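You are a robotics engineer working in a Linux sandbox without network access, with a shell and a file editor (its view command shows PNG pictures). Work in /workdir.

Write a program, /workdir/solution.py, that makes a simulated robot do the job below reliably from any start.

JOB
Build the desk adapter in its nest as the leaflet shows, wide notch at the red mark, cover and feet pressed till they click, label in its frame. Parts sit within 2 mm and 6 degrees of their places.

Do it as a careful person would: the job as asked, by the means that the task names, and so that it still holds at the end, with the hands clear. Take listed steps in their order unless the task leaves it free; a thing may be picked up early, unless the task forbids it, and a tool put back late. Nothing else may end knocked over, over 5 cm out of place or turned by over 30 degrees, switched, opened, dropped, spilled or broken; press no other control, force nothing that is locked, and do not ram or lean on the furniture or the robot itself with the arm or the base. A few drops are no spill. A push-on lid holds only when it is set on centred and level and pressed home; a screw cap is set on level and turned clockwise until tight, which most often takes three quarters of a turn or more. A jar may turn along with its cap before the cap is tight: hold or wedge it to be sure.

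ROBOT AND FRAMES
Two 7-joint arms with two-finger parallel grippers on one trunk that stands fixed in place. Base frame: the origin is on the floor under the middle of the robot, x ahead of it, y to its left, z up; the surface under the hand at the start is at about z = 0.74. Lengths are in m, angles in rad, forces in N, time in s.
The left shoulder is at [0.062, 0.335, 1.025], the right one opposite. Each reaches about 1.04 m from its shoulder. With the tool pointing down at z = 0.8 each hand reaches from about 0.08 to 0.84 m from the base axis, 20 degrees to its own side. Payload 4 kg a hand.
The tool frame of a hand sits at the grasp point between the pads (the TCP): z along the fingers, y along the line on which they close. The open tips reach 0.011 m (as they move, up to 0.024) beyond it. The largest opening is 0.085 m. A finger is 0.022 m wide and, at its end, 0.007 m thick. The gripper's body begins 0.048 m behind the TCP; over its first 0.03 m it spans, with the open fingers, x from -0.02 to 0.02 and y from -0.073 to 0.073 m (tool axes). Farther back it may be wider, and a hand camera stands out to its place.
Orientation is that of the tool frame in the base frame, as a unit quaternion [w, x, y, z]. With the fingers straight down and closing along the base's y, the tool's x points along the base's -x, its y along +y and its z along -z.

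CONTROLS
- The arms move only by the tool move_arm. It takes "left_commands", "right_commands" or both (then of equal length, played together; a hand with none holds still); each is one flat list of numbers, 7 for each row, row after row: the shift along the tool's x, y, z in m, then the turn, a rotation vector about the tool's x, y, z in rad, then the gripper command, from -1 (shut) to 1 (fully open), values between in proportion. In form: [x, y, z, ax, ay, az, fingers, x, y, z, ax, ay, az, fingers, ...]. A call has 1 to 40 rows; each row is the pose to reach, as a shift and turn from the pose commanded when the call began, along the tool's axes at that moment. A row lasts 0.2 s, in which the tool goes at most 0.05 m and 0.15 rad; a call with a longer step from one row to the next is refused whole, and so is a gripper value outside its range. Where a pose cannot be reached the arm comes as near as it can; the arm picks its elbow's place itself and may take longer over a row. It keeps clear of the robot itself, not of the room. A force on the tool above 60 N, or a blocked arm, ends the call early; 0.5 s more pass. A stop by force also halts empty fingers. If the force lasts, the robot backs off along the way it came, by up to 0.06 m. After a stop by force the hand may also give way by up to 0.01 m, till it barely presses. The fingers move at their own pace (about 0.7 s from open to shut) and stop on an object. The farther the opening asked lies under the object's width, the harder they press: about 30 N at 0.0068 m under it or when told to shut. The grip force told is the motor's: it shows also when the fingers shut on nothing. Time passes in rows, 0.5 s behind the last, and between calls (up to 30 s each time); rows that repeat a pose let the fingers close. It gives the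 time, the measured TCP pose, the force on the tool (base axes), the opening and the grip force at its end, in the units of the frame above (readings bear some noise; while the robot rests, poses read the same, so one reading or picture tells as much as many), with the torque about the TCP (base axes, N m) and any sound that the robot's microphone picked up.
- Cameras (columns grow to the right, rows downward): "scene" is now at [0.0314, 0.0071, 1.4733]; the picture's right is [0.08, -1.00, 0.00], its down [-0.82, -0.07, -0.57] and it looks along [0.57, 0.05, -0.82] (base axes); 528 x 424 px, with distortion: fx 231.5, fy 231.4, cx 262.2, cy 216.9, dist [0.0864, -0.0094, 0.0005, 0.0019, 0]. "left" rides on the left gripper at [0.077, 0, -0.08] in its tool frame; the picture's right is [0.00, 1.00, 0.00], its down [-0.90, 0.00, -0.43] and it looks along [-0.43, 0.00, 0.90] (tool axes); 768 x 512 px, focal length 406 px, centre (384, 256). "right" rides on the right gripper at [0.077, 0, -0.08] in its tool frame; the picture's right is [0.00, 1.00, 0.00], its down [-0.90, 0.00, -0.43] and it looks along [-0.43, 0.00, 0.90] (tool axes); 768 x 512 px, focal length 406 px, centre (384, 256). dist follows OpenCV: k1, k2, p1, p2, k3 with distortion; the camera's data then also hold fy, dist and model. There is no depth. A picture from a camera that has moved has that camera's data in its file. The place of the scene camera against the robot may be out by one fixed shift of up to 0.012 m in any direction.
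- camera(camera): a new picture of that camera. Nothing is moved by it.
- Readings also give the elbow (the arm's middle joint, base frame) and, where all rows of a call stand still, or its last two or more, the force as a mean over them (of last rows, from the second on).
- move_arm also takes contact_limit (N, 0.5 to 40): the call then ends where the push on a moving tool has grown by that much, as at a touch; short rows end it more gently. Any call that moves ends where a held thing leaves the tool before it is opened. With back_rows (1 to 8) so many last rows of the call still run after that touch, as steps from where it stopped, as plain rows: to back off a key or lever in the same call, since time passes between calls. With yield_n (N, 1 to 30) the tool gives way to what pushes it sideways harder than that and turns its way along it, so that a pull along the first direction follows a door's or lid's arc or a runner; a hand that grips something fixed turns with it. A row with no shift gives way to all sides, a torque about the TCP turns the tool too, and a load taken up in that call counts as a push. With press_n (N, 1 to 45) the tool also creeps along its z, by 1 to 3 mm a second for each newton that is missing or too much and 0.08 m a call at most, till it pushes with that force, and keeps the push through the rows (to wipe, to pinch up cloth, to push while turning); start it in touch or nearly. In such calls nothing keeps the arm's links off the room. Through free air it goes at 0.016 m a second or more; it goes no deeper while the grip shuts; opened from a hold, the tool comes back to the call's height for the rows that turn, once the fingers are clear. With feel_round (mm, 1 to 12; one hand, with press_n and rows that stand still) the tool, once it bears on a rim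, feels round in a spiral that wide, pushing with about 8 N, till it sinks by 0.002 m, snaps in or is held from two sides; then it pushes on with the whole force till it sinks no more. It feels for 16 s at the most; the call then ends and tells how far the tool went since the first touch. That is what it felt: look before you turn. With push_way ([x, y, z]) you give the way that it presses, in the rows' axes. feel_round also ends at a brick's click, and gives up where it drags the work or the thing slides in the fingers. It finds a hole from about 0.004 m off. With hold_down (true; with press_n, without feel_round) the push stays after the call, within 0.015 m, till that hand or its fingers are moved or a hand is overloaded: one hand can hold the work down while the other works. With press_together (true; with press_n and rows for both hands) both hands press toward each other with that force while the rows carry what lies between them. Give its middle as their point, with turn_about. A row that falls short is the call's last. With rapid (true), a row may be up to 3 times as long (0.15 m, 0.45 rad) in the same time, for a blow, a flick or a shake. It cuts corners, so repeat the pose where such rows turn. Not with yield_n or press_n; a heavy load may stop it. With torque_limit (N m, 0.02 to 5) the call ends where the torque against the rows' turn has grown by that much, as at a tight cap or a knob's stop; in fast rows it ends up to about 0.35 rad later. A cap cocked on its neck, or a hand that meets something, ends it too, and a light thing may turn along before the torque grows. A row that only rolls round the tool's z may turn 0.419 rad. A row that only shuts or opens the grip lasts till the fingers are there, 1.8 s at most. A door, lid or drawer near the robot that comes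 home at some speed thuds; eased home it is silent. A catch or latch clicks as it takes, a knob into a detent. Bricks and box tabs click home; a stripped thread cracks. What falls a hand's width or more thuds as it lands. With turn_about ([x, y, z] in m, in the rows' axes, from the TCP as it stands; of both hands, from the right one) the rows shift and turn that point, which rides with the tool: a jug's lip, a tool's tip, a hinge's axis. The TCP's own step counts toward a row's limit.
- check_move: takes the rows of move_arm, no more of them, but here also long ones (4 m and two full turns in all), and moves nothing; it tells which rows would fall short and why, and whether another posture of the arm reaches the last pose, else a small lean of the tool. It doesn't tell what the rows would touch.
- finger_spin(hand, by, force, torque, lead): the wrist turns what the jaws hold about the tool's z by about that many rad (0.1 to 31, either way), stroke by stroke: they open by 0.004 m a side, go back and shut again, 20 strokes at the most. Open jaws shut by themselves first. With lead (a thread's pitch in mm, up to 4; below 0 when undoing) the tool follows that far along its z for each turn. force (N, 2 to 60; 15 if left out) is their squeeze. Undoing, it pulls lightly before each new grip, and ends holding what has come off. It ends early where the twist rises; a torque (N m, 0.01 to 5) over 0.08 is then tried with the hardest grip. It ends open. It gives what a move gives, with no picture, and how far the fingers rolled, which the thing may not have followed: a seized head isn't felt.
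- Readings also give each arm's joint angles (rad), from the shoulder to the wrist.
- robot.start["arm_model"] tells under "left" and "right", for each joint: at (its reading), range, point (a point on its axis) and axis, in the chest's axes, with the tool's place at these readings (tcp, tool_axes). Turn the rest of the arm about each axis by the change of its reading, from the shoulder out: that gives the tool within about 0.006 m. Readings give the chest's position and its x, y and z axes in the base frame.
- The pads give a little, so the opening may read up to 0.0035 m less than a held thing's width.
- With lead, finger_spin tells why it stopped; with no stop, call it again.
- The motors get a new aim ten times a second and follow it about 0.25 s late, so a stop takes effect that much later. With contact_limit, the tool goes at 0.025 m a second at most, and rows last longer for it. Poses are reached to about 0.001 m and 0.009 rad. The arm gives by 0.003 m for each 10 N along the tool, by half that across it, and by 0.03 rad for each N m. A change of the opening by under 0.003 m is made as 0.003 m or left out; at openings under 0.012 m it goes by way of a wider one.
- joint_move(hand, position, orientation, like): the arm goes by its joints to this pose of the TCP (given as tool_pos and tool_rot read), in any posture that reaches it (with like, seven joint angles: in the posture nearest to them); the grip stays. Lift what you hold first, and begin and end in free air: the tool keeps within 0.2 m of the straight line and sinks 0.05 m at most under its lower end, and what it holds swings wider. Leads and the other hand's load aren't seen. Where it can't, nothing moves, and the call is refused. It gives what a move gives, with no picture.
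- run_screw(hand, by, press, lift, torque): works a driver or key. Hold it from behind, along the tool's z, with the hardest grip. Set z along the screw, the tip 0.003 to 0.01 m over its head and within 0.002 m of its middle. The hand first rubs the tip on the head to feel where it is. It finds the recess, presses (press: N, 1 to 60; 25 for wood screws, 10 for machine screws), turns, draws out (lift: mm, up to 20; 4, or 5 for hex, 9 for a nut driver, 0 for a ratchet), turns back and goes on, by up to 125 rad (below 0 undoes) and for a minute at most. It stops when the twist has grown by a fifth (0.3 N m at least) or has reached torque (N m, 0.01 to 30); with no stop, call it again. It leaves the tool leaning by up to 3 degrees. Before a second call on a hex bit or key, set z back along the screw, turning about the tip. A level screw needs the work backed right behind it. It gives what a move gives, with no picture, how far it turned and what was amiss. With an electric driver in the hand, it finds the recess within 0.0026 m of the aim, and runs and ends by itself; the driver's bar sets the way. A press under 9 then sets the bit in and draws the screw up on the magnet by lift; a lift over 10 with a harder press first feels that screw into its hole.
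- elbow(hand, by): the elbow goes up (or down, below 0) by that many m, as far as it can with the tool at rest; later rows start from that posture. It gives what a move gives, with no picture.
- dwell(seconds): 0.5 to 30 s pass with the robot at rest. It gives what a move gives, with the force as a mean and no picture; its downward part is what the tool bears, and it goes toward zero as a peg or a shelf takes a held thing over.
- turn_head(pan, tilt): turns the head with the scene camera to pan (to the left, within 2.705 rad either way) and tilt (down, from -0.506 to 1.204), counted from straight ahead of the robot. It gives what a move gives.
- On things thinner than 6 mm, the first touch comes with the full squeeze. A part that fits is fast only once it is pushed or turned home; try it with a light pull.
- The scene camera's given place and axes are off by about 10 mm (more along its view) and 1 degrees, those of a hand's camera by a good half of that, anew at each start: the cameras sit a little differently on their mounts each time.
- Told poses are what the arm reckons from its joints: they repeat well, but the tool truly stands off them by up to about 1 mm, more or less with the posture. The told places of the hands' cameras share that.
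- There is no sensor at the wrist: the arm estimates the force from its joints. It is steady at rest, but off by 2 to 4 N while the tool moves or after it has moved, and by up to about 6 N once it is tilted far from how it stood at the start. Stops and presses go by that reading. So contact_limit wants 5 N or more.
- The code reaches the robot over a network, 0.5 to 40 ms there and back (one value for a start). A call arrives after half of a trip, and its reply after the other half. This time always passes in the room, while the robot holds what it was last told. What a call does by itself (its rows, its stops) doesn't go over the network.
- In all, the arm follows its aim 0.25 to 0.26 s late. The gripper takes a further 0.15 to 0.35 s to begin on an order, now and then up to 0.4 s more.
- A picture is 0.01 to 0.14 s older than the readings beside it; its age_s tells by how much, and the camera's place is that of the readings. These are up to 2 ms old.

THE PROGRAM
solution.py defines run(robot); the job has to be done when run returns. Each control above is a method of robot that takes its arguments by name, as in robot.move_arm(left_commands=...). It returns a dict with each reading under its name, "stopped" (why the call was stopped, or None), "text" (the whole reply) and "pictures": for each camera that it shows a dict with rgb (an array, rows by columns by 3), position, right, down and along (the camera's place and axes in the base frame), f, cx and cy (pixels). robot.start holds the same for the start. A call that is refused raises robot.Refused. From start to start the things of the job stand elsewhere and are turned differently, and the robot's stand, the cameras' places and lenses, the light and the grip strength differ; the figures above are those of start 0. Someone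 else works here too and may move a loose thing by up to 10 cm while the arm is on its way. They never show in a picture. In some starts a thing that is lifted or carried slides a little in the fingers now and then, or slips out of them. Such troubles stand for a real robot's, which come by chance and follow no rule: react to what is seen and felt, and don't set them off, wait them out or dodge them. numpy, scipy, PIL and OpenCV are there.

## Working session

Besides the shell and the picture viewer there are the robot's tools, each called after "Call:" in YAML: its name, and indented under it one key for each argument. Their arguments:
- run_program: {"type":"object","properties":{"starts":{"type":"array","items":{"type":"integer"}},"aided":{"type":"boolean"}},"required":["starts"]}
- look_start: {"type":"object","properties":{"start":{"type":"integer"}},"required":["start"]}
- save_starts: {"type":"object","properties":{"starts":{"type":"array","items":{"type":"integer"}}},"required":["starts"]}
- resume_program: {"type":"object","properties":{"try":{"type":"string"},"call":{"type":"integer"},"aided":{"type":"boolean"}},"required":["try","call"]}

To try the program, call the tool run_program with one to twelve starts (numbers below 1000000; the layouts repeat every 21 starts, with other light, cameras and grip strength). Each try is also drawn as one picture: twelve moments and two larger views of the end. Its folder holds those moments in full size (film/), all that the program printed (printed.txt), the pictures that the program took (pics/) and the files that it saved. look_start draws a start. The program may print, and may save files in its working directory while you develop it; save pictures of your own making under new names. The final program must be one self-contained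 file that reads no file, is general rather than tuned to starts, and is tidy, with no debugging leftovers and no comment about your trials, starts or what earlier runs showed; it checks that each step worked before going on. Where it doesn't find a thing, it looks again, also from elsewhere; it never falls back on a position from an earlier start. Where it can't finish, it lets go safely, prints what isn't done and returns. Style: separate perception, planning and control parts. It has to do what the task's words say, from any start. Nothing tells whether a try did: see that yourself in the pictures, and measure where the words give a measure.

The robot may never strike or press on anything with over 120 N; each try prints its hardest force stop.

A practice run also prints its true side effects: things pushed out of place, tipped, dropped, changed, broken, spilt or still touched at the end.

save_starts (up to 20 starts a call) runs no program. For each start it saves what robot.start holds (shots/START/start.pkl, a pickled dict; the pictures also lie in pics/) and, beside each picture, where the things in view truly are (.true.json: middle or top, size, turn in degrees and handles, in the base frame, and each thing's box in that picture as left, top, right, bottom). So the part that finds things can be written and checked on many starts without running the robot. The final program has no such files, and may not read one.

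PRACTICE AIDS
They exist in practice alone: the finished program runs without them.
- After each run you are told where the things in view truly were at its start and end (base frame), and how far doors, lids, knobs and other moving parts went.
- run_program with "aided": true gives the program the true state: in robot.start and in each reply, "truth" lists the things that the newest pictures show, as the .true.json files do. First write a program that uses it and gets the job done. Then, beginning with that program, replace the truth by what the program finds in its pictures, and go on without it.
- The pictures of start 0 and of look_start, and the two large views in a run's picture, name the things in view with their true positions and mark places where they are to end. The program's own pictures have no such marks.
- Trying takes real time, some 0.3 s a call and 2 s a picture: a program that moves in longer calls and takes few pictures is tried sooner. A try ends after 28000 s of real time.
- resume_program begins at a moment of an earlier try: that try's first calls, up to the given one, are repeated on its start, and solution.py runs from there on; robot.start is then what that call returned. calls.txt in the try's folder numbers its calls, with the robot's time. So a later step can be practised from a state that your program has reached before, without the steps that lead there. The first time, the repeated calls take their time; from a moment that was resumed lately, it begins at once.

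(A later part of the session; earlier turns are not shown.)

Call:
run_program:
  starts: [2,7,9,12,13,15]

```text
start 2: the program ran to its end; ended at 269 s after 139 calls; force stops 0; side effects: none; picture: runs/027_start2/film.png
truly, at the start (base frame, m): lower shell middle [0.435, 0.061, 0.749], turned 86.0 degrees; shield channel middle [0.526, -0.073, 0.752], turned -93.0 degrees; finished circuit board middle [0.676, -0.043, 0.75], turned 109.0 degrees; grey inlet middle [0.583, -0.135, 0.752], turned 10.0 degrees; orange output block middle [0.586, -0.184, 0.752], turned 134.0 degrees; blue thermal pad middle [0.713, 0.241, 0.759], turned -88.0 degrees; copper shield can middle [0.509, -0.166, 0.752], turned 159.0 degrees; rating label middle [0.536, 0.383, 0.816], turned -95.0 degrees; desk adapter cover middle [0.444, 0.174, 0.75], turned -44.0 degrees; rubber foot middle [0.746, 0.115, 0.746], turned 175.0 degrees; rubber foot middle [0.497, 0.303, 0.746], turned -40.0 degrees; rubber foot middle [0.535, 0.282, 0.746], turned -155.0 degrees; label feeder middle [0.591, 0.379, 0.777], turned -95.0 degrees; small parts holder middle [0.711, 0.286, 0.749], turned -88.0 degrees; mains inlet middle [0.532, 0.508, 0.758], turned -90.0 degrees; brown capacitor middle [0.596, 0.521, 0.764], turned -90.0 degrees
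truly, at the end (base frame, m): lower shell middle [0.419, 0.057, 0.749], turned 132.0 degrees; shield channel middle [0.526, -0.073, 0.752], turned -93.0 degrees; finished circuit board middle [0.676, -0.043, 0.75], turned 109.0 degrees; grey inlet middle [0.583, -0.135, 0.752], turned 10.0 degrees; orange output block middle [0.586, -0.184, 0.752], turned 134.0 degrees; blue thermal pad middle [0.713, 0.241, 0.759], turned -88.0 degrees; copper shield can middle [0.509, -0.166, 0.752], turned 159.0 degrees; rating label middle [0.536, 0.383, 0.816], turned -95.0 degrees; desk adapter cover middle [0.444, 0.174, 0.75], turned -44.0 degrees; rubber foot middle [0.497, 0.303, 0.746], turned -40.0 degrees; rubber foot middle [0.535, 0.282, 0.746], turned -155.0 degrees; mains inlet middle [0.532, 0.508, 0.758], turned -90.0 degrees; green capacitor middle [0.532, 0.553, 0.76], turned -90.0 degrees; label feeder middle [0.591, 0.379, 0.777], turned -95.0 degrees; brown capacitor middle [0.596, 0.521, 0.764], turned -90.0 degrees; pink parts holder middle [0.6, 0.553, 0.745], turned -90.0 degrees
real 369 todo 13 Stopped: the lower shell was not found. Not done: lower shell, shield channel, circuit board, output block, inlet, thermal pad, shield can, cover, rubber foot, rubber foot, rubber foot, rubber foot, label. slips 1 aside 0 about 8 surveys 6

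start 7: the program ran to its end; ended at 1025 s after 582 calls; force stops 0; side effects: none; picture: runs/027_start7/film.png
truly, at the start (base frame, m): lower shell middle [0.557, 0.021, 0.749], turned -170.0 degrees; shield channel middle [0.35, 0.095, 0.752], turned 140.0 degrees; finished circuit board middle [0.718, 0.056, 0.75], turned -38.0 degrees; grey inlet middle [0.622, -0.177, 0.752], turned 57.0 degrees; orange output block middle [0.575, -0.178, 0.752], turned -97.0 degrees; blue thermal pad middle [0.726, 0.282, 0.759], turned -89.0 degrees; copper shield can middle [0.549, -0.127, 0.752], turned -13.0 degrees; rating label middle [0.511, 0.48, 0.816], turned -79.0 degrees; desk adapter cover middle [0.537, 0.316, 0.75], turned -94.0 degrees; rubber foot middle [0.456, 0.196, 0.746], turned -33.0 degrees; rubber foot middle [0.497, 0.162, 0.746], turned -176.0 degrees; label feeder middle [0.565, 0.491, 0.777], turned -79.0 degrees; small parts holder middle [0.726, 0.327, 0.749], turned -89.0 degrees; leaflet middle [0.895, 0.197, 0.873], turned -90.0 degrees; mains inlet middle [0.532, 0.608, 0.758], turned -90.0 degrees
truly, at the end (base frame, m): lower shell middle [0.611, 0.185, 0.761], turned -90.0 degrees; rating label middle [0.609, 0.185, 0.791], turned -95.0 degrees; desk adapter cover middle [0.611, 0.185, 0.78], turned -90.0 degrees; rubber foot middle [0.561, 0.204, 0.793], turned -125.0 degrees; rubber foot middle [0.66, 0.166, 0.793], turned 105.0 degrees; rubber foot middle [0.562, 0.166, 0.793], turned -118.0 degrees; rubber foot middle [0.659, 0.204, 0.793], turned 10.0 degrees; label feeder middle [0.565, 0.491, 0.777], turned -79.0 degrees; mains inlet middle [0.532, 0.608, 0.758], turned -90.0 degrees; green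 capacitor middle [0.532, 0.653, 0.76], turned -90.0 degrees; pink parts holder middle [0.6, 0.653, 0.745], turned -90.0 degrees; yellow transformer middle [0.662, 0.615, 0.762], turned -90.0 degrees; heat sink middle [0.662, 0.695, 0.762], turned -90.0 degrees; small parts holder middle [0.726, 0.327, 0.749], turned -89.0 degrees
real 1450 todo 1 Stopped: the label does not lie true in its frame. Not done: label. slips 6 aside 0 about 6 surveys 3

start 9: the program ran to its end; ended at 691 s after 289 calls; force stops 0; side effects: none; picture: runs/027_start9/film.png
truly, at the start (base frame, m): lower shell middle [0.526, -0.036, 0.749], turned -177.0 degrees; shield channel middle [0.716, -0.245, 0.752], turned -31.0 degrees; finished circuit board middle [0.723, -0.036, 0.75], turned -98.0 degrees; grey inlet middle [0.461, -0.146, 0.752], turned 168.0 degrees; orange output block middle [0.586, -0.103, 0.752], turned 23.0 degrees; blue thermal pad middle [0.722, 0.181, 0.759], turned -96.0 degrees; copper shield can middle [0.432, -0.007, 0.752], turned 106.0 degrees; rating label middle [0.517, 0.336, 0.816], turned -84.0 degrees; desk adapter cover middle [0.595, 0.199, 0.75], turned -64.0 degrees; rubber foot middle [0.405, 0.237, 0.746], turned 113.0 degrees; rubber foot middle [0.508, 0.06, 0.746], turned 52.0 degrees; label feeder middle [0.571, 0.341, 0.777], turned -84.0 degrees; mains inlet middle [0.532, 0.508, 0.758], turned -90.0 degrees; brown capacitor middle [0.596, 0.521, 0.764], turned -90.0 degrees; green capacitor middle [0.532, 0.553, 0.76], turned -90.0 degrees; small parts holder middle [0.727, 0.226, 0.749], turned -96.0 degrees
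truly, at the end (base frame, m): lower shell middle [0.61, 0.085, 0.761], turned -90.0 degrees; shield channel middle [0.61, 0.085, 0.767], turned 90.0 degrees; finished circuit board middle [0.61, 0.085, 0.769], turned -90.0 degrees; grey inlet middle [0.461, -0.146, 0.752], turned 168.0 degrees; orange output block middle [0.466, -0.054, 0.748], turned 135.0 degrees; blue thermal pad middle [0.722, 0.181, 0.759], turned -96.0 degrees; copper shield can middle [0.432, -0.007, 0.752], turned 106.0 degrees; rating label middle [0.517, 0.336, 0.816], turned -84.0 degrees; desk adapter cover middle [0.595, 0.199, 0.75], turned -64.0 degrees; rubber foot middle [0.738, 0.043, 0.746], turned -105.0 degrees; rubber foot middle [0.508, 0.06, 0.746], turned 52.0 degrees; mains inlet middle [0.532, 0.508, 0.758], turned -90.0 degrees; label feeder middle [0.571, 0.341, 0.777], turned -84.0 degrees; brown capacitor middle [0.596, 0.521, 0.764], turned -90.0 degrees; pink parts holder middle [0.6, 0.553, 0.745], turned -90.0 degrees; yellow transformer middle [0.662, 0.515, 0.762], turned -90.0 degrees
real 944 todo 10 Stopped: the output block was not found. Not done: output block, inlet, thermal pad, shield can, cover, rubber foot, rubber foot, rubber foot, rubber foot, label. slips 1 aside 0 about 11 surveys 7

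start 12: the program ran to its end; ended at 851 s after 522 calls; force stops 0; side effects: none; picture: runs/027_start12/film.png
truly, at the start (base frame, m): lower shell middle [0.373, -0.097, 0.749], turned 169.0 degrees; shield channel middle [0.623, -0.113, 0.752], turned 92.0 degrees; finished circuit board middle [0.676, -0.011, 0.75], turned -144.0 degrees; grey inlet middle [0.484, 0.024, 0.752], turned 99.0 degrees; orange output block middle [0.763, -0.026, 0.752], turned -66.0 degrees; blue thermal pad middle [0.709, 0.279, 0.759], turned -57.0 degrees; copper shield can middle [0.468, -0.045, 0.752], turned -137.0 degrees; rating label middle [0.47, 0.388, 0.816], turned -90.0 degrees; desk adapter cover middle [0.505, 0.236, 0.75], turned 89.0 degrees; rubber foot middle [0.59, 0.28, 0.746], turned -83.0 degrees; rubber foot middle [0.43, 0.403, 0.746], turned -138.0 degrees; rubber foot middle [0.445, 0.175, 0.746], turned -133.0 degrees; rubber foot middle [0.73, 0.066, 0.746], turned 165.0 degrees; label feeder middle [0.525, 0.388, 0.777], turned -90.0 degrees; small parts holder middle [0.684, 0.317, 0.749], turned -57.0 degrees; mains inlet middle [0.532, 0.558, 0.758], turned -90.0 degrees
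truly, at the end (base frame, m): lower shell middle [0.611, 0.135, 0.761], turned -90.0 degrees; rating label middle [0.612, 0.135, 0.791], turned -91.0 degrees; desk adapter cover middle [0.611, 0.135, 0.78], turned -90.0 degrees; rubber foot middle [0.66, 0.116, 0.793], turned -170.0 degrees; rubber foot middle [0.561, 0.154, 0.793], turned 139.0 degrees; rubber foot middle [0.659, 0.154, 0.793], turned 137.0 degrees; rubber foot middle [0.562, 0.116, 0.793], turned 12.0 degrees; label feeder middle [0.525, 0.388, 0.777], turned -90.0 degrees; mains inlet middle [0.532, 0.558, 0.758], turned -90.0 degrees; green capacitor middle [0.532, 0.603, 0.76], turned -90.0 degrees; brown capacitor middle [0.596, 0.571, 0.764], turned -90.0 degrees; blue film capacitor middle [0.532, 0.648, 0.757], turned -90.0 degrees; pink parts holder middle [0.6, 0.603, 0.745], turned -90.0 degrees; yellow transformer middle [0.662, 0.565, 0.762], turned -90.0 degrees; heat sink middle [0.662, 0.645, 0.762], turned -90.0 degrees; small parts holder middle [0.684, 0.317, 0.749], turned -57.0 degrees
real 1234 todo 0 slips 3 aside 1 about 5 surveys 1

start 13: the program ran to its end; ended at 878 s after 538 calls; force stops 0; side effects: none; picture: runs/027_start13/film.png
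truly, at the start (base frame, m): lower shell middle [0.538, -0.159, 0.749], turned 75.0 degrees; shield channel middle [0.563, -0.268, 0.752], turned 121.0 degrees; finished circuit board middle [0.746, -0.089, 0.75], turned 113.0 degrees; grey inlet middle [0.711, -0.192, 0.752], turned -6.0 degrees; orange output block middle [0.481, -0.05, 0.752], turned 148.0 degrees; blue thermal pad middle [0.77, 0.132, 0.759], turned -93.0 degrees; copper shield can middle [0.66, -0.33, 0.752], turned 3.0 degrees; rating label middle [0.555, 0.306, 0.816], turned -85.0 degrees; desk adapter cover middle [0.542, 0.162, 0.75], turned 168.0 degrees; rubber foot middle [0.499, 0.324, 0.746], turned -5.0 degrees; rubber foot middle [0.653, 0.135, 0.746], turned 161.0 degrees; rubber foot middle [0.687, 0.199, 0.746], turned -55.0 degrees; label feeder middle [0.61, 0.31, 0.777], turned -85.0 degrees; mains inlet middle [0.582, 0.458, 0.758], turned -90.0 degrees; brown capacitor middle [0.646, 0.471, 0.764], turned -90.0 degrees; green capacitor middle [0.582, 0.503, 0.76], turned -90.0 degrees
truly, at the end (base frame, m): lower shell middle [0.661, 0.034, 0.761], turned -90.0 degrees; grey inlet middle [0.714, 0.034, 0.767], turned -90.0 degrees; rating label middle [0.662, 0.035, 0.791], turned -89.0 degrees; desk adapter cover middle [0.661, 0.034, 0.78], turned -90.0 degrees; rubber foot middle [0.71, 0.053, 0.793], turned -77.0 degrees; rubber foot middle [0.71, 0.015, 0.793], turned -102.0 degrees; rubber foot middle [0.612, 0.053, 0.793], turned 131.0 degrees; rubber foot middle [0.612, 0.015, 0.793], turned -170.0 degrees; mains inlet middle [0.582, 0.458, 0.758], turned -90.0 degrees; green capacitor middle [0.582, 0.503, 0.76], turned -90.0 degrees; blue film capacitor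 middle [0.582, 0.548, 0.757], turned -90.0 degrees; label feeder middle [0.61, 0.31, 0.777], turned -85.0 degrees; brown capacitor middle [0.646, 0.471, 0.764], turned -90.0 degrees; green capacitor middle [0.646, 0.551, 0.76], turned -90.0 degrees; pink parts holder middle [0.65, 0.503, 0.745], turned -90.0 degrees; yellow transformer middle [0.712, 0.465, 0.762], turned -90.0 degrees
real 1161 todo 0 slips 5 aside 0 about 7 surveys 2

start 15: the program ran to its end; ended at 412 s after 224 calls; force stops 0; side effects: none; picture: runs/027_start15/film.png
truly, at the start (base frame, m): lower shell middle [0.365, 0.092, 0.749], turned -25.0 degrees; shield channel middle [0.6, -0.156, 0.752], turned 76.0 degrees; finished circuit board middle [0.701, -0.031, 0.75], turned -29.0 degrees; grey inlet middle [0.682, -0.24, 0.752], turned -154.0 degrees; orange output block middle [0.736, -0.15, 0.752], turned -45.0 degrees; blue thermal pad middle [0.725, 0.184, 0.759], turned -88.0 degrees; copper shield can middle [0.553, -0.07, 0.752], turned 132.0 degrees; rating label middle [0.51, 0.374, 0.816], turned -97.0 degrees; desk adapter cover middle [0.519, 0.217, 0.75], turned 69.0 degrees; rubber foot middle [0.65, 0.252, 0.746], turned 92.0 degrees; rubber foot middle [0.657, 0.3, 0.746], turned 70.0 degrees; rubber foot middle [0.654, 0.201, 0.746], turned -140.0 degrees; rubber foot middle [0.394, 0.28, 0.746], turned 59.0 degrees; label feeder middle [0.565, 0.367, 0.777], turned -97.0 degrees; mains inlet middle [0.532, 0.508, 0.758], turned -90.0 degrees; small parts holder middle [0.723, 0.229, 0.749], turned -88.0 degrees
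truly, at the end (base frame, m): lower shell middle [0.61, 0.085, 0.761], turned -90.0 degrees; shield channel middle [0.604, -0.052, 0.763], turned 50.0 degrees; finished circuit board middle [0.701, -0.031, 0.75], turned -29.0 degrees; grey inlet middle [0.682, -0.24, 0.752], turned -154.0 degrees; orange output block middle [0.736, -0.15, 0.752], turned -45.0 degrees; blue thermal pad middle [0.725, 0.184, 0.759], turned -88.0 degrees; copper shield can middle [0.553, -0.07, 0.752], turned 132.0 degrees; rating label middle [0.51, 0.374, 0.816], turned -97.0 degrees; desk adapter cover middle [0.519, 0.217, 0.75], turned 69.0 degrees; rubber foot middle [0.65, 0.252, 0.746], turned 92.0 degrees; rubber foot middle [0.657, 0.3, 0.746], turned 70.0 degrees; rubber foot middle [0.654, 0.201, 0.746], turned -140.0 degrees; mains inlet middle [0.532, 0.508, 0.758], turned -90.0 degrees; green capacitor middle [0.532, 0.553, 0.76], turned -90.0 degrees; label feeder middle [0.565, 0.367, 0.777], turned -97.0 degrees; blue film capacitor middle [0.532, 0.598, 0.757], turned -90.0 degrees
real 539 todo 12 Stopped: the shield channel was not found. Not done: shield channel, circuit board, output block, inlet, thermal pad, shield can, cover, rubber foot, rubber foot, rubber foot, rubber foot, label. slips 3 aside 0 about 13 surveys 7
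```

```bash
cd /workdir/dev; wc -l src/*
```

```text
   112 src/00_geometry.py
   114 src/10_shape.py
   218 src/11_models.py
    84 src/12_kinds.py
    39 src/13_room.py
   196 src/20_vision.py
   155 src/21_find.py
   148 src/22_bench.py
   167 src/23_close.py
    73 src/40_linkage.py
   322 src/41_grips.py
   137 src/60_arm.py
   216 src/61_hands.py
   116 src/62_label.py
   223 src/80_job.py
  2320 total
```

```bash
cd /workdir/dev; cat src/80_job.py
```

```text
# ============================================================================================= Job

SURVEYS = (((0.72, 0.30), (0.48, 0.28), (0.60, 0.06), (0.72, -0.18), (0.48, -0.14)),
           ((0.80, 0.42), (0.60, 0.40), (0.40, 0.10), (0.78, 0.10), (0.60, -0.32), (0.40, -0.28)))
ALL_ROUND = np.arange(12) * 30 * DEG


class GaveUp(Exception):
    pass


class Job:
    def __init__(self, robot):
        self.bench = Bench()
        self.hands = Hands(robot, self.bench)
        self.surveys, self.to_do = 0, [*STEPS, LABEL_STEP]

    def survey(self):
        """Looks the whole bench over, from other places than the last time."""
        pictures = {arm: [] if self.surveys else [arm.first_picture] for arm in self.hands.arms.values()}
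        for x, y in SURVEYS[self.surveys % 2]:
            arm = self.hands.arms['left' if y > 0.05 else 'right']
            self.hands.go(arm, arm.linkage.within(frame((x - 0.036, y, self.bench.level + 0.27), hand_axes(0, 25 * DEG))), WIDEST)
            pictures[arm].append(arm.picture())
        if not self.surveys:
            for arm, own in pictures.items():
                arm.calibrate(own)
        pictures = sum(pictures.values(), [])
        self.bench.map_out(pictures)
        if self.surveys:
            self.bench.seek(pictures, tumbled=True)
        self.surveys += 1

    def look_from(self, point, slant, distance=0.17, headings=ALL_ROUND, earlier=(), thing=None):
        """A picture of the point, from another side than the earlier ones; None if no hand gets there."""
        for tilt, farther in ((slant, 0), (slant / 2, 0.03), (slant + 0.2, 0.08)):
            eyes = [point + (distance + farther) * (turn(EZ * heading) @ turn(EY * tilt) @ EZ) for heading in headings]
            eyes = [eye for eye in eyes if all(unit((eye - point)[:2]) @ unit((p.eye - point)[:2]) < 0.4 for p in earlier)]
            picture = eyes and self.hands.look(point, self.bench.clearest(eyes, thing) if thing else eyes)
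            if picture:
                return picture
        return None

    def look_about(self, kind, point, fallen):
        """Looks for a thing that was moved from this point, or has fallen near it."""
        bench, pictures = self.bench, []
        point, wanted = np.r_[point[:2], bench.level], bench.missing(kind)
        while len(pictures) < 2 and (picture := self.look_from(point, 20 * DEG, 0.26, earlier=pictures)):
            pictures.append(picture)
            bench.forget_moved([picture])
            bench.seek(pictures, fallen)
            if bench.missing(kind) < wanted:
                return
        if fallen and pictures:
            bench.things += filter(None, [search_near(bench, kind, point, pictures)])

    def orient_cover(self, cover):
        """Finds the cover's wide notch by looking at its ends."""
        evidence = 0.0
        for end, aside in ((1, 0), (-1, 0), (1, 0.5), (-1, 0.5)):
            headings = yaw_of(cover.T) + end * np.pi / 2 + aside + grid((0.3, 0.3))[:, 0]
            picture = self.look_from(carry(cover.T, EY * end * 0.055), 42 * DEG, headings=headings)
            if picture:
                evidence += notch_evidence(picture, judge(picture, COVER, cover.T, 4 * MM, 0).T)
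            if end < 0 and abs(evidence) > 0.8:
                break
        cover.T, cover.margin = cover.T @ flat(0, 0, 0, np.pi * (evidence < 0)), abs(evidence)

    def look_close(self, thing):
        """Makes sure of a thing from near by. Returns whether it is there."""
        pictures, slant = [], (40 if thing.kind is FOOT or thing.fallen else 18) * DEG
        least, margin = LEAST_SCORE + 0.08 * thing.fallen, 0.05 * (thing.kind is not COVER)
        while len(pictures) < 3 and (picture := self.look_from(thing.middle, slant, earlier=pictures, thing=thing)):
            pictures.append(picture)
            seen = examine(self.bench, thing, pictures)
            thing.T, thing.score, thing.margin = seen.T, seen.score, seen.margin
            if seen.score < LEAST_SCORE - 0.1 or seen.score > least and seen.margin >= margin and len(pictures) > thing.fallen:
                break
        there = thing.score >= least and not self.bench.is_double(thing)
        if not there:
            self.bench.things.remove(thing)
            self.bench.mistaken.append(thing)
            self.look_about(thing.kind, thing.middle, thing.fallen or not self.bench.carries(thing))
        elif thing.kind is COVER:
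            self.orient_cover(thing)
        return there

    def locate(self, kind):
        """A loose thing of this kind, just seen from near by; first any that lies on the work."""
        bench = self.bench
        for _ in range(7):
            if not bench.loose(kind):
                self.survey()
            if not bench.loose(kind):
                bench.mistaken.clear()
                self.look_about(kind, bench.the(NEST).middle, True)
            thing = max(bench.loose(kind), key=lambda thing: (not bench.carries(thing), thing.score), default=None)
            if thing and self.look_close(thing):
                return thing
        raise GaveUp(f'the {kind.name} was not found')

    def check(self, arm, thing, step):
        """Looks whether the part sits in its place; if in doubt, from other sides too."""
        pictures, good = [], False
        arm.grip(WIDEST)
        picture = arm.picture()
        while picture:
            sight_work(self.bench, picture, pictures)
            pictures.append(picture)
            good, fit = inspect(self.bench, thing, step, pictures)
            thing.T, thing.score = fit.T, fit.match
            picture = not good and len(pictures) < 3 and self.look_from(thing.middle, 30 * DEG, earlier=pictures, thing=thing)
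        return good

    def is_home(self, thing, step):
        return sits_right(thing.kind, raised(thing.T, -step.snap), self.bench.place_for(step, thing.T))

    def confirm(self, thing, step, clicked):
        """Whether a part that was let go sits in its place. One that still has to click is pressed first."""
        good = self.check(self.hands.last, thing, step)
        for harder in (10, 15):
            if step.press and not clicked and self.is_home(thing, step):
                clicked = self.hands.press(carry(thing.T, EZ * thing.kind.shape.bounds[1, 2]), step.press + harder)
                good = self.check(self.hands.last, thing, step)
        if step.press:
            return clicked or good and proud(thing.kind.shape, thing.T, self.bench.place_for(step, thing.T)) < MM
        return good

    def carry_out(self, move, step):
        """Makes one move toward a step. Returns whether the step is done."""
        hands, arm, thing = self.hands, self.hands.arms[move.side], move.thing
        if isinstance(move, Rake):
            hands.rake(move)
            self.find_again(thing, False)
        elif not hands.pick_up(move):
            if thing not in self.bench.things:
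                self.look_about(thing.kind, thing.middle, thing.fallen)
        elif not move.final:
            hands.lay_down(arm, move.goal)
            thing.fallen |= tilt_of(move.goal) > 0.3
            if move.rough:
                self.find_again(thing, True)
        elif hands.set_in(arm, step, move.goal):
            thing.fallen = True
            return self.confirm(thing, step, arm.clicked)
        else:
            hands.put_aside(arm)
        return False

    def find_again(self, thing, fallen):
        self.bench.things.remove(thing)
        self.look_about(thing.kind, thing.middle, fallen)

    def advance(self, thing, step):
        """Does the next thing that brings this part to its place. Returns whether it is there."""
        if self.is_home(thing, step) and self.confirm(thing, step, False):
            return True
        move = self.hands.planner.next_move(thing, step)
        try:
            return bool(move) and self.carry_out(move, step)
        except Slipped as slip:
            self.hands.rise(slip.arm)
            self.find_again(slip.thing, True)
            return False

    def do(self, step):
        for attempt in range(14):
            if attempt % 5 == 4:
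                self.survey()
            thing = self.locate(step.kind)
            if self.advance(thing, step):
                thing.built = True
                return
        raise GaveUp(f'the {step.kind.name} could not be set in')

    def take_label(self):
        """Draws the label off the feeder. Returns the two hands at work with it."""
        bench = self.bench
        for _ in range(4):
            label = Thing(LABEL, self.locate(FEEDER).T @ LABEL_ON_FEEDER)
            bench.things.append(label)
            pinch = self.hands.planner.pinch(label, bench.place_for(LABEL_STEP))
            if pinch:
                work = Labelling(self.hands, label, pinch)
                if work.take():
                    return work
                work.withdraw()
            bench.things.remove(label)
            self.survey()
        raise GaveUp('the label could not be taken off the feeder')

    def stick_label(self):
        work = self.take_label()
        try:
            laid = work.lay()
        finally:
            work.withdraw()
        if not laid:
            raise GaveUp('the label was lost on its way')
        for y in mm(0, -18, 18):
            self.hands.press(carry(work.label.T, y * EY + MM * EZ), 15)
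        if not self.check(self.hands.last, work.label, LABEL_STEP):
            raise GaveUp('the label does not lie true in its frame')

    def build(self):
        while self.bench.missing(NEST):
            if self.surveys == 4:
                raise GaveUp('the nest was not found')
            self.survey()
        for step in STEPS:
            self.do(step)
            self.to_do.remove(step)
        self.stick_label()
        self.to_do.remove(LABEL_STEP)


def run(robot):
    job = Job(robot)
    try:
        job.build()
    except (GaveUp, Slipped, robot.Refused) as reason:
        print(f'Stopped: {reason}. Not done: {", ".join(step.kind.name for step in job.to_do)}.')
    job.hands.stand_clear()
```

```bash
cd /workdir/dev; cat src/21_find.py src/22_bench.py
```

```text
BENCH = np.array([(0.22, -0.56), (0.92, 0.60)])  # the stretch that is searched
ON_BENCH = (6 * MM, 6 * MM, 0.2 * MM, 0.001, 0.001, 0.1)


@dataclass(eq=False)
class Thing:
    """A thing as last seen. `margin` is how much better this way round fitted than any other."""
    kind: Kind
    T: np.ndarray
    score: float = 1.0
    margin: float = 1.0
    built: bool = False
    fallen: bool = False

    @property
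    def middle(self):
        return carry(self.T, self.kind.shape.bounds.mean(0))

    @property
    def points(self):
        return carry(self.T, solid_points(self.kind))

    @property
    def bottom(self):
        return self.points[:, 2].min()

    @property
    def top(self):
        return self.points[:, 2].max()


@lru_cache(16)
def solid_points(kind):
    """The outermost points of a thing, in its own frame."""
    shape = kind.shape
    if kind.alike == 0:
        return shape.point[shape.radius == 0]
    return np.array([corner for box in shape.boxes for corner in itertools.product(*box.T)])


def resting(kind, level, tumble=(0, 0)):
    """The pose of a thing that lies this way up at this level, with its middle over the origin."""
    R = turn(EX * tumble[0] * DEG + EY * tumble[1] * DEG)
    return frame((*-(R @ [0, 0, kind.shape.bounds[1, 2] / 2])[:2], level - (solid_points(kind) @ R[2]).min()), R)


def bench_cells(cell, height):
    xs, ys = (np.arange(low, high, cell) for low, high in BENCH.T)
    return np.stack(np.broadcast_arrays(xs[:, None], ys, height), -1)


def patches(picture, tint, half, height, most):
    """Middles of the patches of this tint that have about this size, if they lie at this height."""
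    cell = min(half) / 2.5
    cells = bench_cells(cell, height)
    view = picture.look_up(picture.likeness(tint), cells)
    wide = 2 * int(2 * max(half) / cell) + 3
    score = cv2.GaussianBlur(view, (0, 0), 1.5) - 0.8 * cv2.blur(view, (wide, wide))
    peaks = np.argwhere((score >= cv2.dilate(score, np.ones((7, 7), np.uint8))) & (score > 0.15))
    return [cells[i, j] for i, j in sorted(peaks, key=lambda p: -score[tuple(p)])[:most]]


def by_colour(picture, kind, rest, half, near):
    """The pose near this point in which the thing covers its tint and no more, and how well it does."""
    shape, cell = kind.shape, min(half) / 4
    heights = carry(rest, shape.corners)[:, 2]
    rims = [RIM * [half[0] + 1.5 * cell + MM, half[1] + 1.5 * cell + MM, 0] + EZ * z for z in (heights.min(), heights.max())]
    span = max(half) - min(half) + 3 * cell
    places = (grid((span, cell), (span, cell), (0, 1)) + [*near[:2], 0])[:, None]
    like, best = picture.likeness(kind.tint), (-1.0, None)
    count = 1 if kind.alike == 0 and abs(rest[2, 2]) > 0.99 else int(np.pi * max(half) / cell)
    for yaw in np.arange(count) * np.pi / count:
        shown = shape.shown_spots(flat(*near[:2], 0, yaw) @ rest, picture.eye) & (shape.tints == kind.tint)
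        if shown.sum() < 3:
            continue
        inner = places + carry(flat(0, 0, 0, yaw) @ rest, shape.spots[shown])
        seen = np.maximum(picture.look_up(picture.open_view, inner).sum(1), 0.7 * shown.sum())
        spilt = np.minimum(*(picture.look_up(like, places + carry(flat(0, 0, 0, yaw), rim)) for rim in rims)).mean(1)
        scores = picture.look_up(like, inner).sum(1) / seen - 1.5 * spilt
        if scores.max() > best[0]:
            best = scores.max(), flat(*places[scores.argmax(), 0], yaw) @ rest
    return best


def turned(T, yaw, about):
    """T turned about the upright through a point."""
    return flat(*about, yaw) @ frame(-np.asarray(about)) @ T


def by_edges(picture, shape, T, span, swivel, slack=ON_BENCH, others=()):
    """Fits a shape that stands within `span` m and `swivel` rad of T."""
    middle = carry(T, shape.bounds.mean(0))
    pixel = norm(middle - picture.eye) / picture.f
    blur = 1.5 if span < 8 * pixel else 3.0
    step = blur * pixel
    shifts = grid((span, step), (span, step), (0, 1))
    best = -1.0, T
    for yaw in grid((swivel, max(1.5 * step / norm(shape.bounds[1, :2]), swivel / 4, 1e-3)))[:, 0]:
        guess = turned(T, yaw, middle)
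        scores = picture.agreement(shape, guess, shifts, blur, others)
        if scores.max() > best[0]:
            best = scores.max(), frame(shifts[scores.argmax()]) @ guess
    return Fit(shape, best[1], [picture], slack, (1.5 * blur + 1, 2), others)


def judge(picture, kind, T, span, swivel, others=()):
    """The thing fitted near T, scored by its edges and colours."""
    fit = by_edges(picture, kind.shape, T, span, swivel, others=others)
    shares = picture.tint_shares(kind.shape, fit.T, others)
    seen = picture.in_sight(carry(fit.T, kind.shape.corners), [(picture.fingers, picture.tool, 0), *others]).mean()
    ends = fit.shares[fit.tags == END]
    match = 0.7 * fit.match + 0.3 * ends.mean() if len(ends) > 10 else fit.match
    return Thing(kind, fit.T, max((match + shares.mean()) / 2, match - 0.2) * min(1, seen + 0.4) if len(shares) > 3 else 0.0)


def readings(picture, kind, T, span, others=()):
    """The thing fitted near T in each of the ways round that are easily taken for one another."""
    upright, middle = tilt_of(T) < 0.3, carry(T, EZ * kind.shape.bounds[1, 2] / 2)
    if kind.alike == 0 and abs(T[2, 2]) > 0.95:
        return [judge(picture, kind, T, span, 0, others)]
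    ways = 12 if kind.tumbles else 4 if max(kind.face[:2]) < 1.3 * min(kind.face[:2]) else 2
    return [judge(picture, kind, turned(T, 2 * np.pi * k / ways, middle), span, 0.2, others)
            for k in range(ways // kind.alike if upright else ways)]


def find(picture, kind, level, tumbles=((0, 0),), most=4, others=(), on_mat=True):
    """The things of this kind that the picture shows standing at this level, best first."""
    things = []
    for tumble in tumbles:
        rest = resting(kind, level, tumble)
        corners = carry(rest, kind.shape.corners)
        *half, height = kind.face if tumble == (0, 0) else (*corners.max(0)[:2], corners[:, 2].max() - level)
        for near in patches(picture, kind.tint, half, level + height, 3 * most):
            cover, T = by_colour(picture, kind, rest, half, near)
            if cover > 0.3 and (not on_mat or picture.bare_share(kind.shape, T, others) > 0.5):
                things += readings(picture, kind, T, min(half) / 3 + 2 * MM, others)
    return best_of(things)


def best_of(things):
    """Keeps the best reading of each thing, with its lead over the best reading that differs from it."""
    kept = []
    for thing in sorted(things, key=lambda t: -t.score):
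        rival = next((k for k in kept if norm((k.middle - thing.middle)[:2]) < 1.5 * min(k.kind.face[:2])), None)
        if rival is None:
            kept.append(thing)
        elif twist_between(thing.kind, rival.T, thing.T) > 0.5:
            rival.margin = min(rival.margin, rival.score - thing.score)
    return kept


def twist_between(kind, A, B):
    """The angle between two poses, but for turns that leave the thing the same."""
    D = inv(A) @ B
    return np.hypot(tilt_of(D), wrap(yaw_of(D), 2 * np.pi / kind.alike) if kind.alike else 0)
LEAST_SCORE = 0.55
LEAFLET_LEAN = 30 * DEG
BIG_THINGS_FIRST = ((NEST,), (FEEDER,), (SHELL, COVER), (CHANNEL, BOARD), (PAD,), (CAN,), (INLET, BLOCK, FOOT))


def seen_from_above(pictures, tints, cells):
    """For each cell, how well any picture shows one of these tints there."""
    return np.max([p.look_up(p.likeness(tint), cells) for p in pictures for tint in tints], 0)


def find_leaflet(pictures, level):
    """The leaflet as solids: it stands where the longest white edge meets the mat."""
    cells = bench_cells(2 * MM, level + 4 * MM)
    mat, white = (seen_from_above(pictures, tints, cells) > 0.5 for tints in (['mat'], ['white', 'beige']))
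    edge = cells[2:-3][mat[:-5] & white[5:]]
    best = np.zeros((0, 3)), None
    for yaw in grid((0.4, 0.01))[:, 0] if len(edge) else ():
        local = edge @ turn(EZ * yaw)
        counts, bins = np.histogram(local[:, 0], np.arange(0, 1.2, 4 * MM))
        line = local[abs(local[:, 0] - bins[counts.argmax()] - 2 * MM) < 5 * MM]
        best = max(best, (line, yaw), key=lambda pair: len(pair[0]))
    line, yaw = best
    if len(line) < 200:
        return []
    left, right = np.percentile(line[:, 1], [2, 98])
    T, half = flat(0, 0, level, yaw) @ frame((line[:, 0].mean(), (left + right) / 2, 0)), (right - left) / 2 / MM + 15
    return [(box_shape('white', 5, half, 320), T @ frame(R=turn(EY * LEAFLET_LEAN))),
            (box_shape('white', 100, half, 12), T @ frame(EX * 0.1))]


def find_trays(pictures, level):
    """The pink holders as solids. One that is larger than the pad's is taken to carry tall parts."""
    cells = bench_cells(2 * MM, level + 6 * MM)
    pink = np.uint8(seen_from_above(pictures, ['pink'], cells) > 0.5)
    trays = []
    for outline in cv2.findContours(pink, cv2.RETR_EXTERNAL, cv2.CHAIN_APPROX_SIMPLE)[0]:
        if cv2.contourArea(outline) > 600:
            (x, y), size, angle = cv2.minAreaRect(np.float32(cells[outline[:, 0, 1], outline[:, 0, 0], :2]))
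            shape = box_shape('pink', *(np.array(size) / 2 / MM + 2), 45 if max(size) > 0.16 else 11)
            trays.append((shape, flat(x, y, level, angle * DEG)))
    return trays


class Bench:
    """What stands where, as last seen."""

    def __init__(self):
        self.level, self.things, self.fixtures, self.mistaken = 0.74, [], [], []
        self.cells = bench_cells(5 * MM, self.level)
        self.bare = np.zeros(self.cells.shape[:2])

    def loose(self, kind):
        return [thing for thing in self.things if thing.kind is kind and not thing.built]

    def the(self, kind):
        return next((thing for thing in self.things if thing.kind is kind), None)

    def missing(self, kind):
        return kind.count - sum(thing.kind is kind for thing in self.things)

    def solids(self, *but):
        offered = [(LABEL.shape, feeder.T @ LABEL_ON_FEEDER) for feeder in self.loose(FEEDER) if self.missing(LABEL)]
        return [(thing.kind.shape, thing.T) for thing in self.things if thing not in but] + offered + self.fixtures

    def screens(self, *but):
        """The things as they may hide others."""
        return [(thing.kind.shape, thing.T, 0.5 * MM) for thing in self.things if thing not in but]

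    def carries(self, thing):
        """Whether the thing lies on the bench itself."""
        return thing.bottom < self.level + 4 * MM

    def clearest(self, eyes, thing):
        """Of these eye points, those from which the least of the thing is hidden."""
        points = carry(thing.T, thing.kind.shape.corners)
        hidden = [np.any([shape.hides(carry(inv(T), points), carry(inv(T), eye)) for shape, T in self.solids(thing)], 0).sum()
                  for eye in eyes]
        return [eye for eye, count in zip(eyes, hidden) if count <= min(hidden) + 1]

    def place_for(self, step, near=None):
        """Where the part of this step belongs; of its equal poses there, the one nearest to a given pose."""
        place = self.the(step.base).T @ frame(step.place)
        if near is None:
            return place
        twist = yaw_of(inv(place) @ near)
        return place @ flat(0, 0, 0, twist - wrap(twist, 2 * np.pi / step.kind.alike) if step.kind.alike else twist)

    def shift(self, base, T):
        """Takes in that a thing stands at T, with all that is built on it."""
        change, base.T = T @ inv(base.T), T
        for thing in self.things:
            if thing.built and STEP_OF[thing.kind].base is base.kind:
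                self.shift(thing, change @ thing.T)

    def is_double(self, thing):
        """Whether another of its kind is known to stand in the thing's place."""
        return any(t is not thing and t.kind is thing.kind and norm(t.middle - thing.middle) < 8 * MM for t in self.things)

    def is_free(self, thing):
        """Whether the thing stands apart from all that is known, and from what was mistaken for it before."""
        point = np.r_[thing.middle, min(thing.kind.face[:2]) / 2][None]
        refuted = any(t.kind is thing.kind and norm(t.middle - thing.middle) < 0.012 for t in self.mistaken)
        return not refuted and clearance(point, self.solids(), rough=True) > 0

    def check(self, thing, pictures):
        """The thing as fitted anew in the nearest picture that shows it, scored by all that do; None if none does."""
        others, points = self.screens(thing), carry(thing.T, thing.kind.shape.corners)
        showing = [p for p in pictures if p.in_sight(points, [(p.fingers, p.tool, MM), *others]).mean() > 0.7]
        showing.sort(key=lambda p: norm(p.eye - thing.middle))
        seen = [judge(p, thing.kind, thing.T, 4 * MM, 0, others) for p in showing[:3]]
        if not seen:
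            return None
        score = np.mean([each.score for each in seen])
        return Thing(thing.kind, next(each.T for each in seen if each.score >= score - 0.1), score, thing.margin)

    def forget_moved(self, pictures):
        """Drops the loose things that these pictures don't show in their places."""
        for thing in [t for t in self.things if not t.built and t.kind is not NEST]:
            seen = self.check(thing, pictures)
            if seen and seen.score < LEAST_SCORE - 0.12:
                self.things.remove(thing)
            elif seen and gap_between(seen.T, thing.T)[0] > 2 * MM:
                thing.T = seen.T

    def seek(self, pictures, tumbled=False):
        """Adds the missing things that these pictures show."""
        for kinds in BIG_THINGS_FIRST:
            found = []
            for kind in filter(self.missing, kinds):
                ways = [(0, 0), *(kind.tumbles if tumbled else ())]
                for level in {kind.stand, 0.0}:
                    found += best_of([thing for p in pictures for thing in
                                      find(p, kind, self.level + level, ways, 2 + kind.count, self.screens(), not level)
                                      if thing.score > LEAST_SCORE - 0.1 and self.is_free(thing)])
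            for thing in sorted(filter(None, (self.check(thing, pictures) for thing in found)), key=lambda t: -t.score):
                if thing.score > LEAST_SCORE and self.missing(thing.kind) and self.is_free(thing):
                    thing.fallen = tumbled
                    self.things.append(thing)

    def update(self, pictures):
        self.forget_moved(pictures)
        self.seek(pictures)

    def map_out(self, pictures):
        """Takes in pictures that cover the bench."""
        self.fixtures = find_leaflet(pictures, self.level) + find_trays(pictures, self.level)
        self.bare = seen_from_above(pictures, ['mat'], self.cells)
        self.update(pictures)
```

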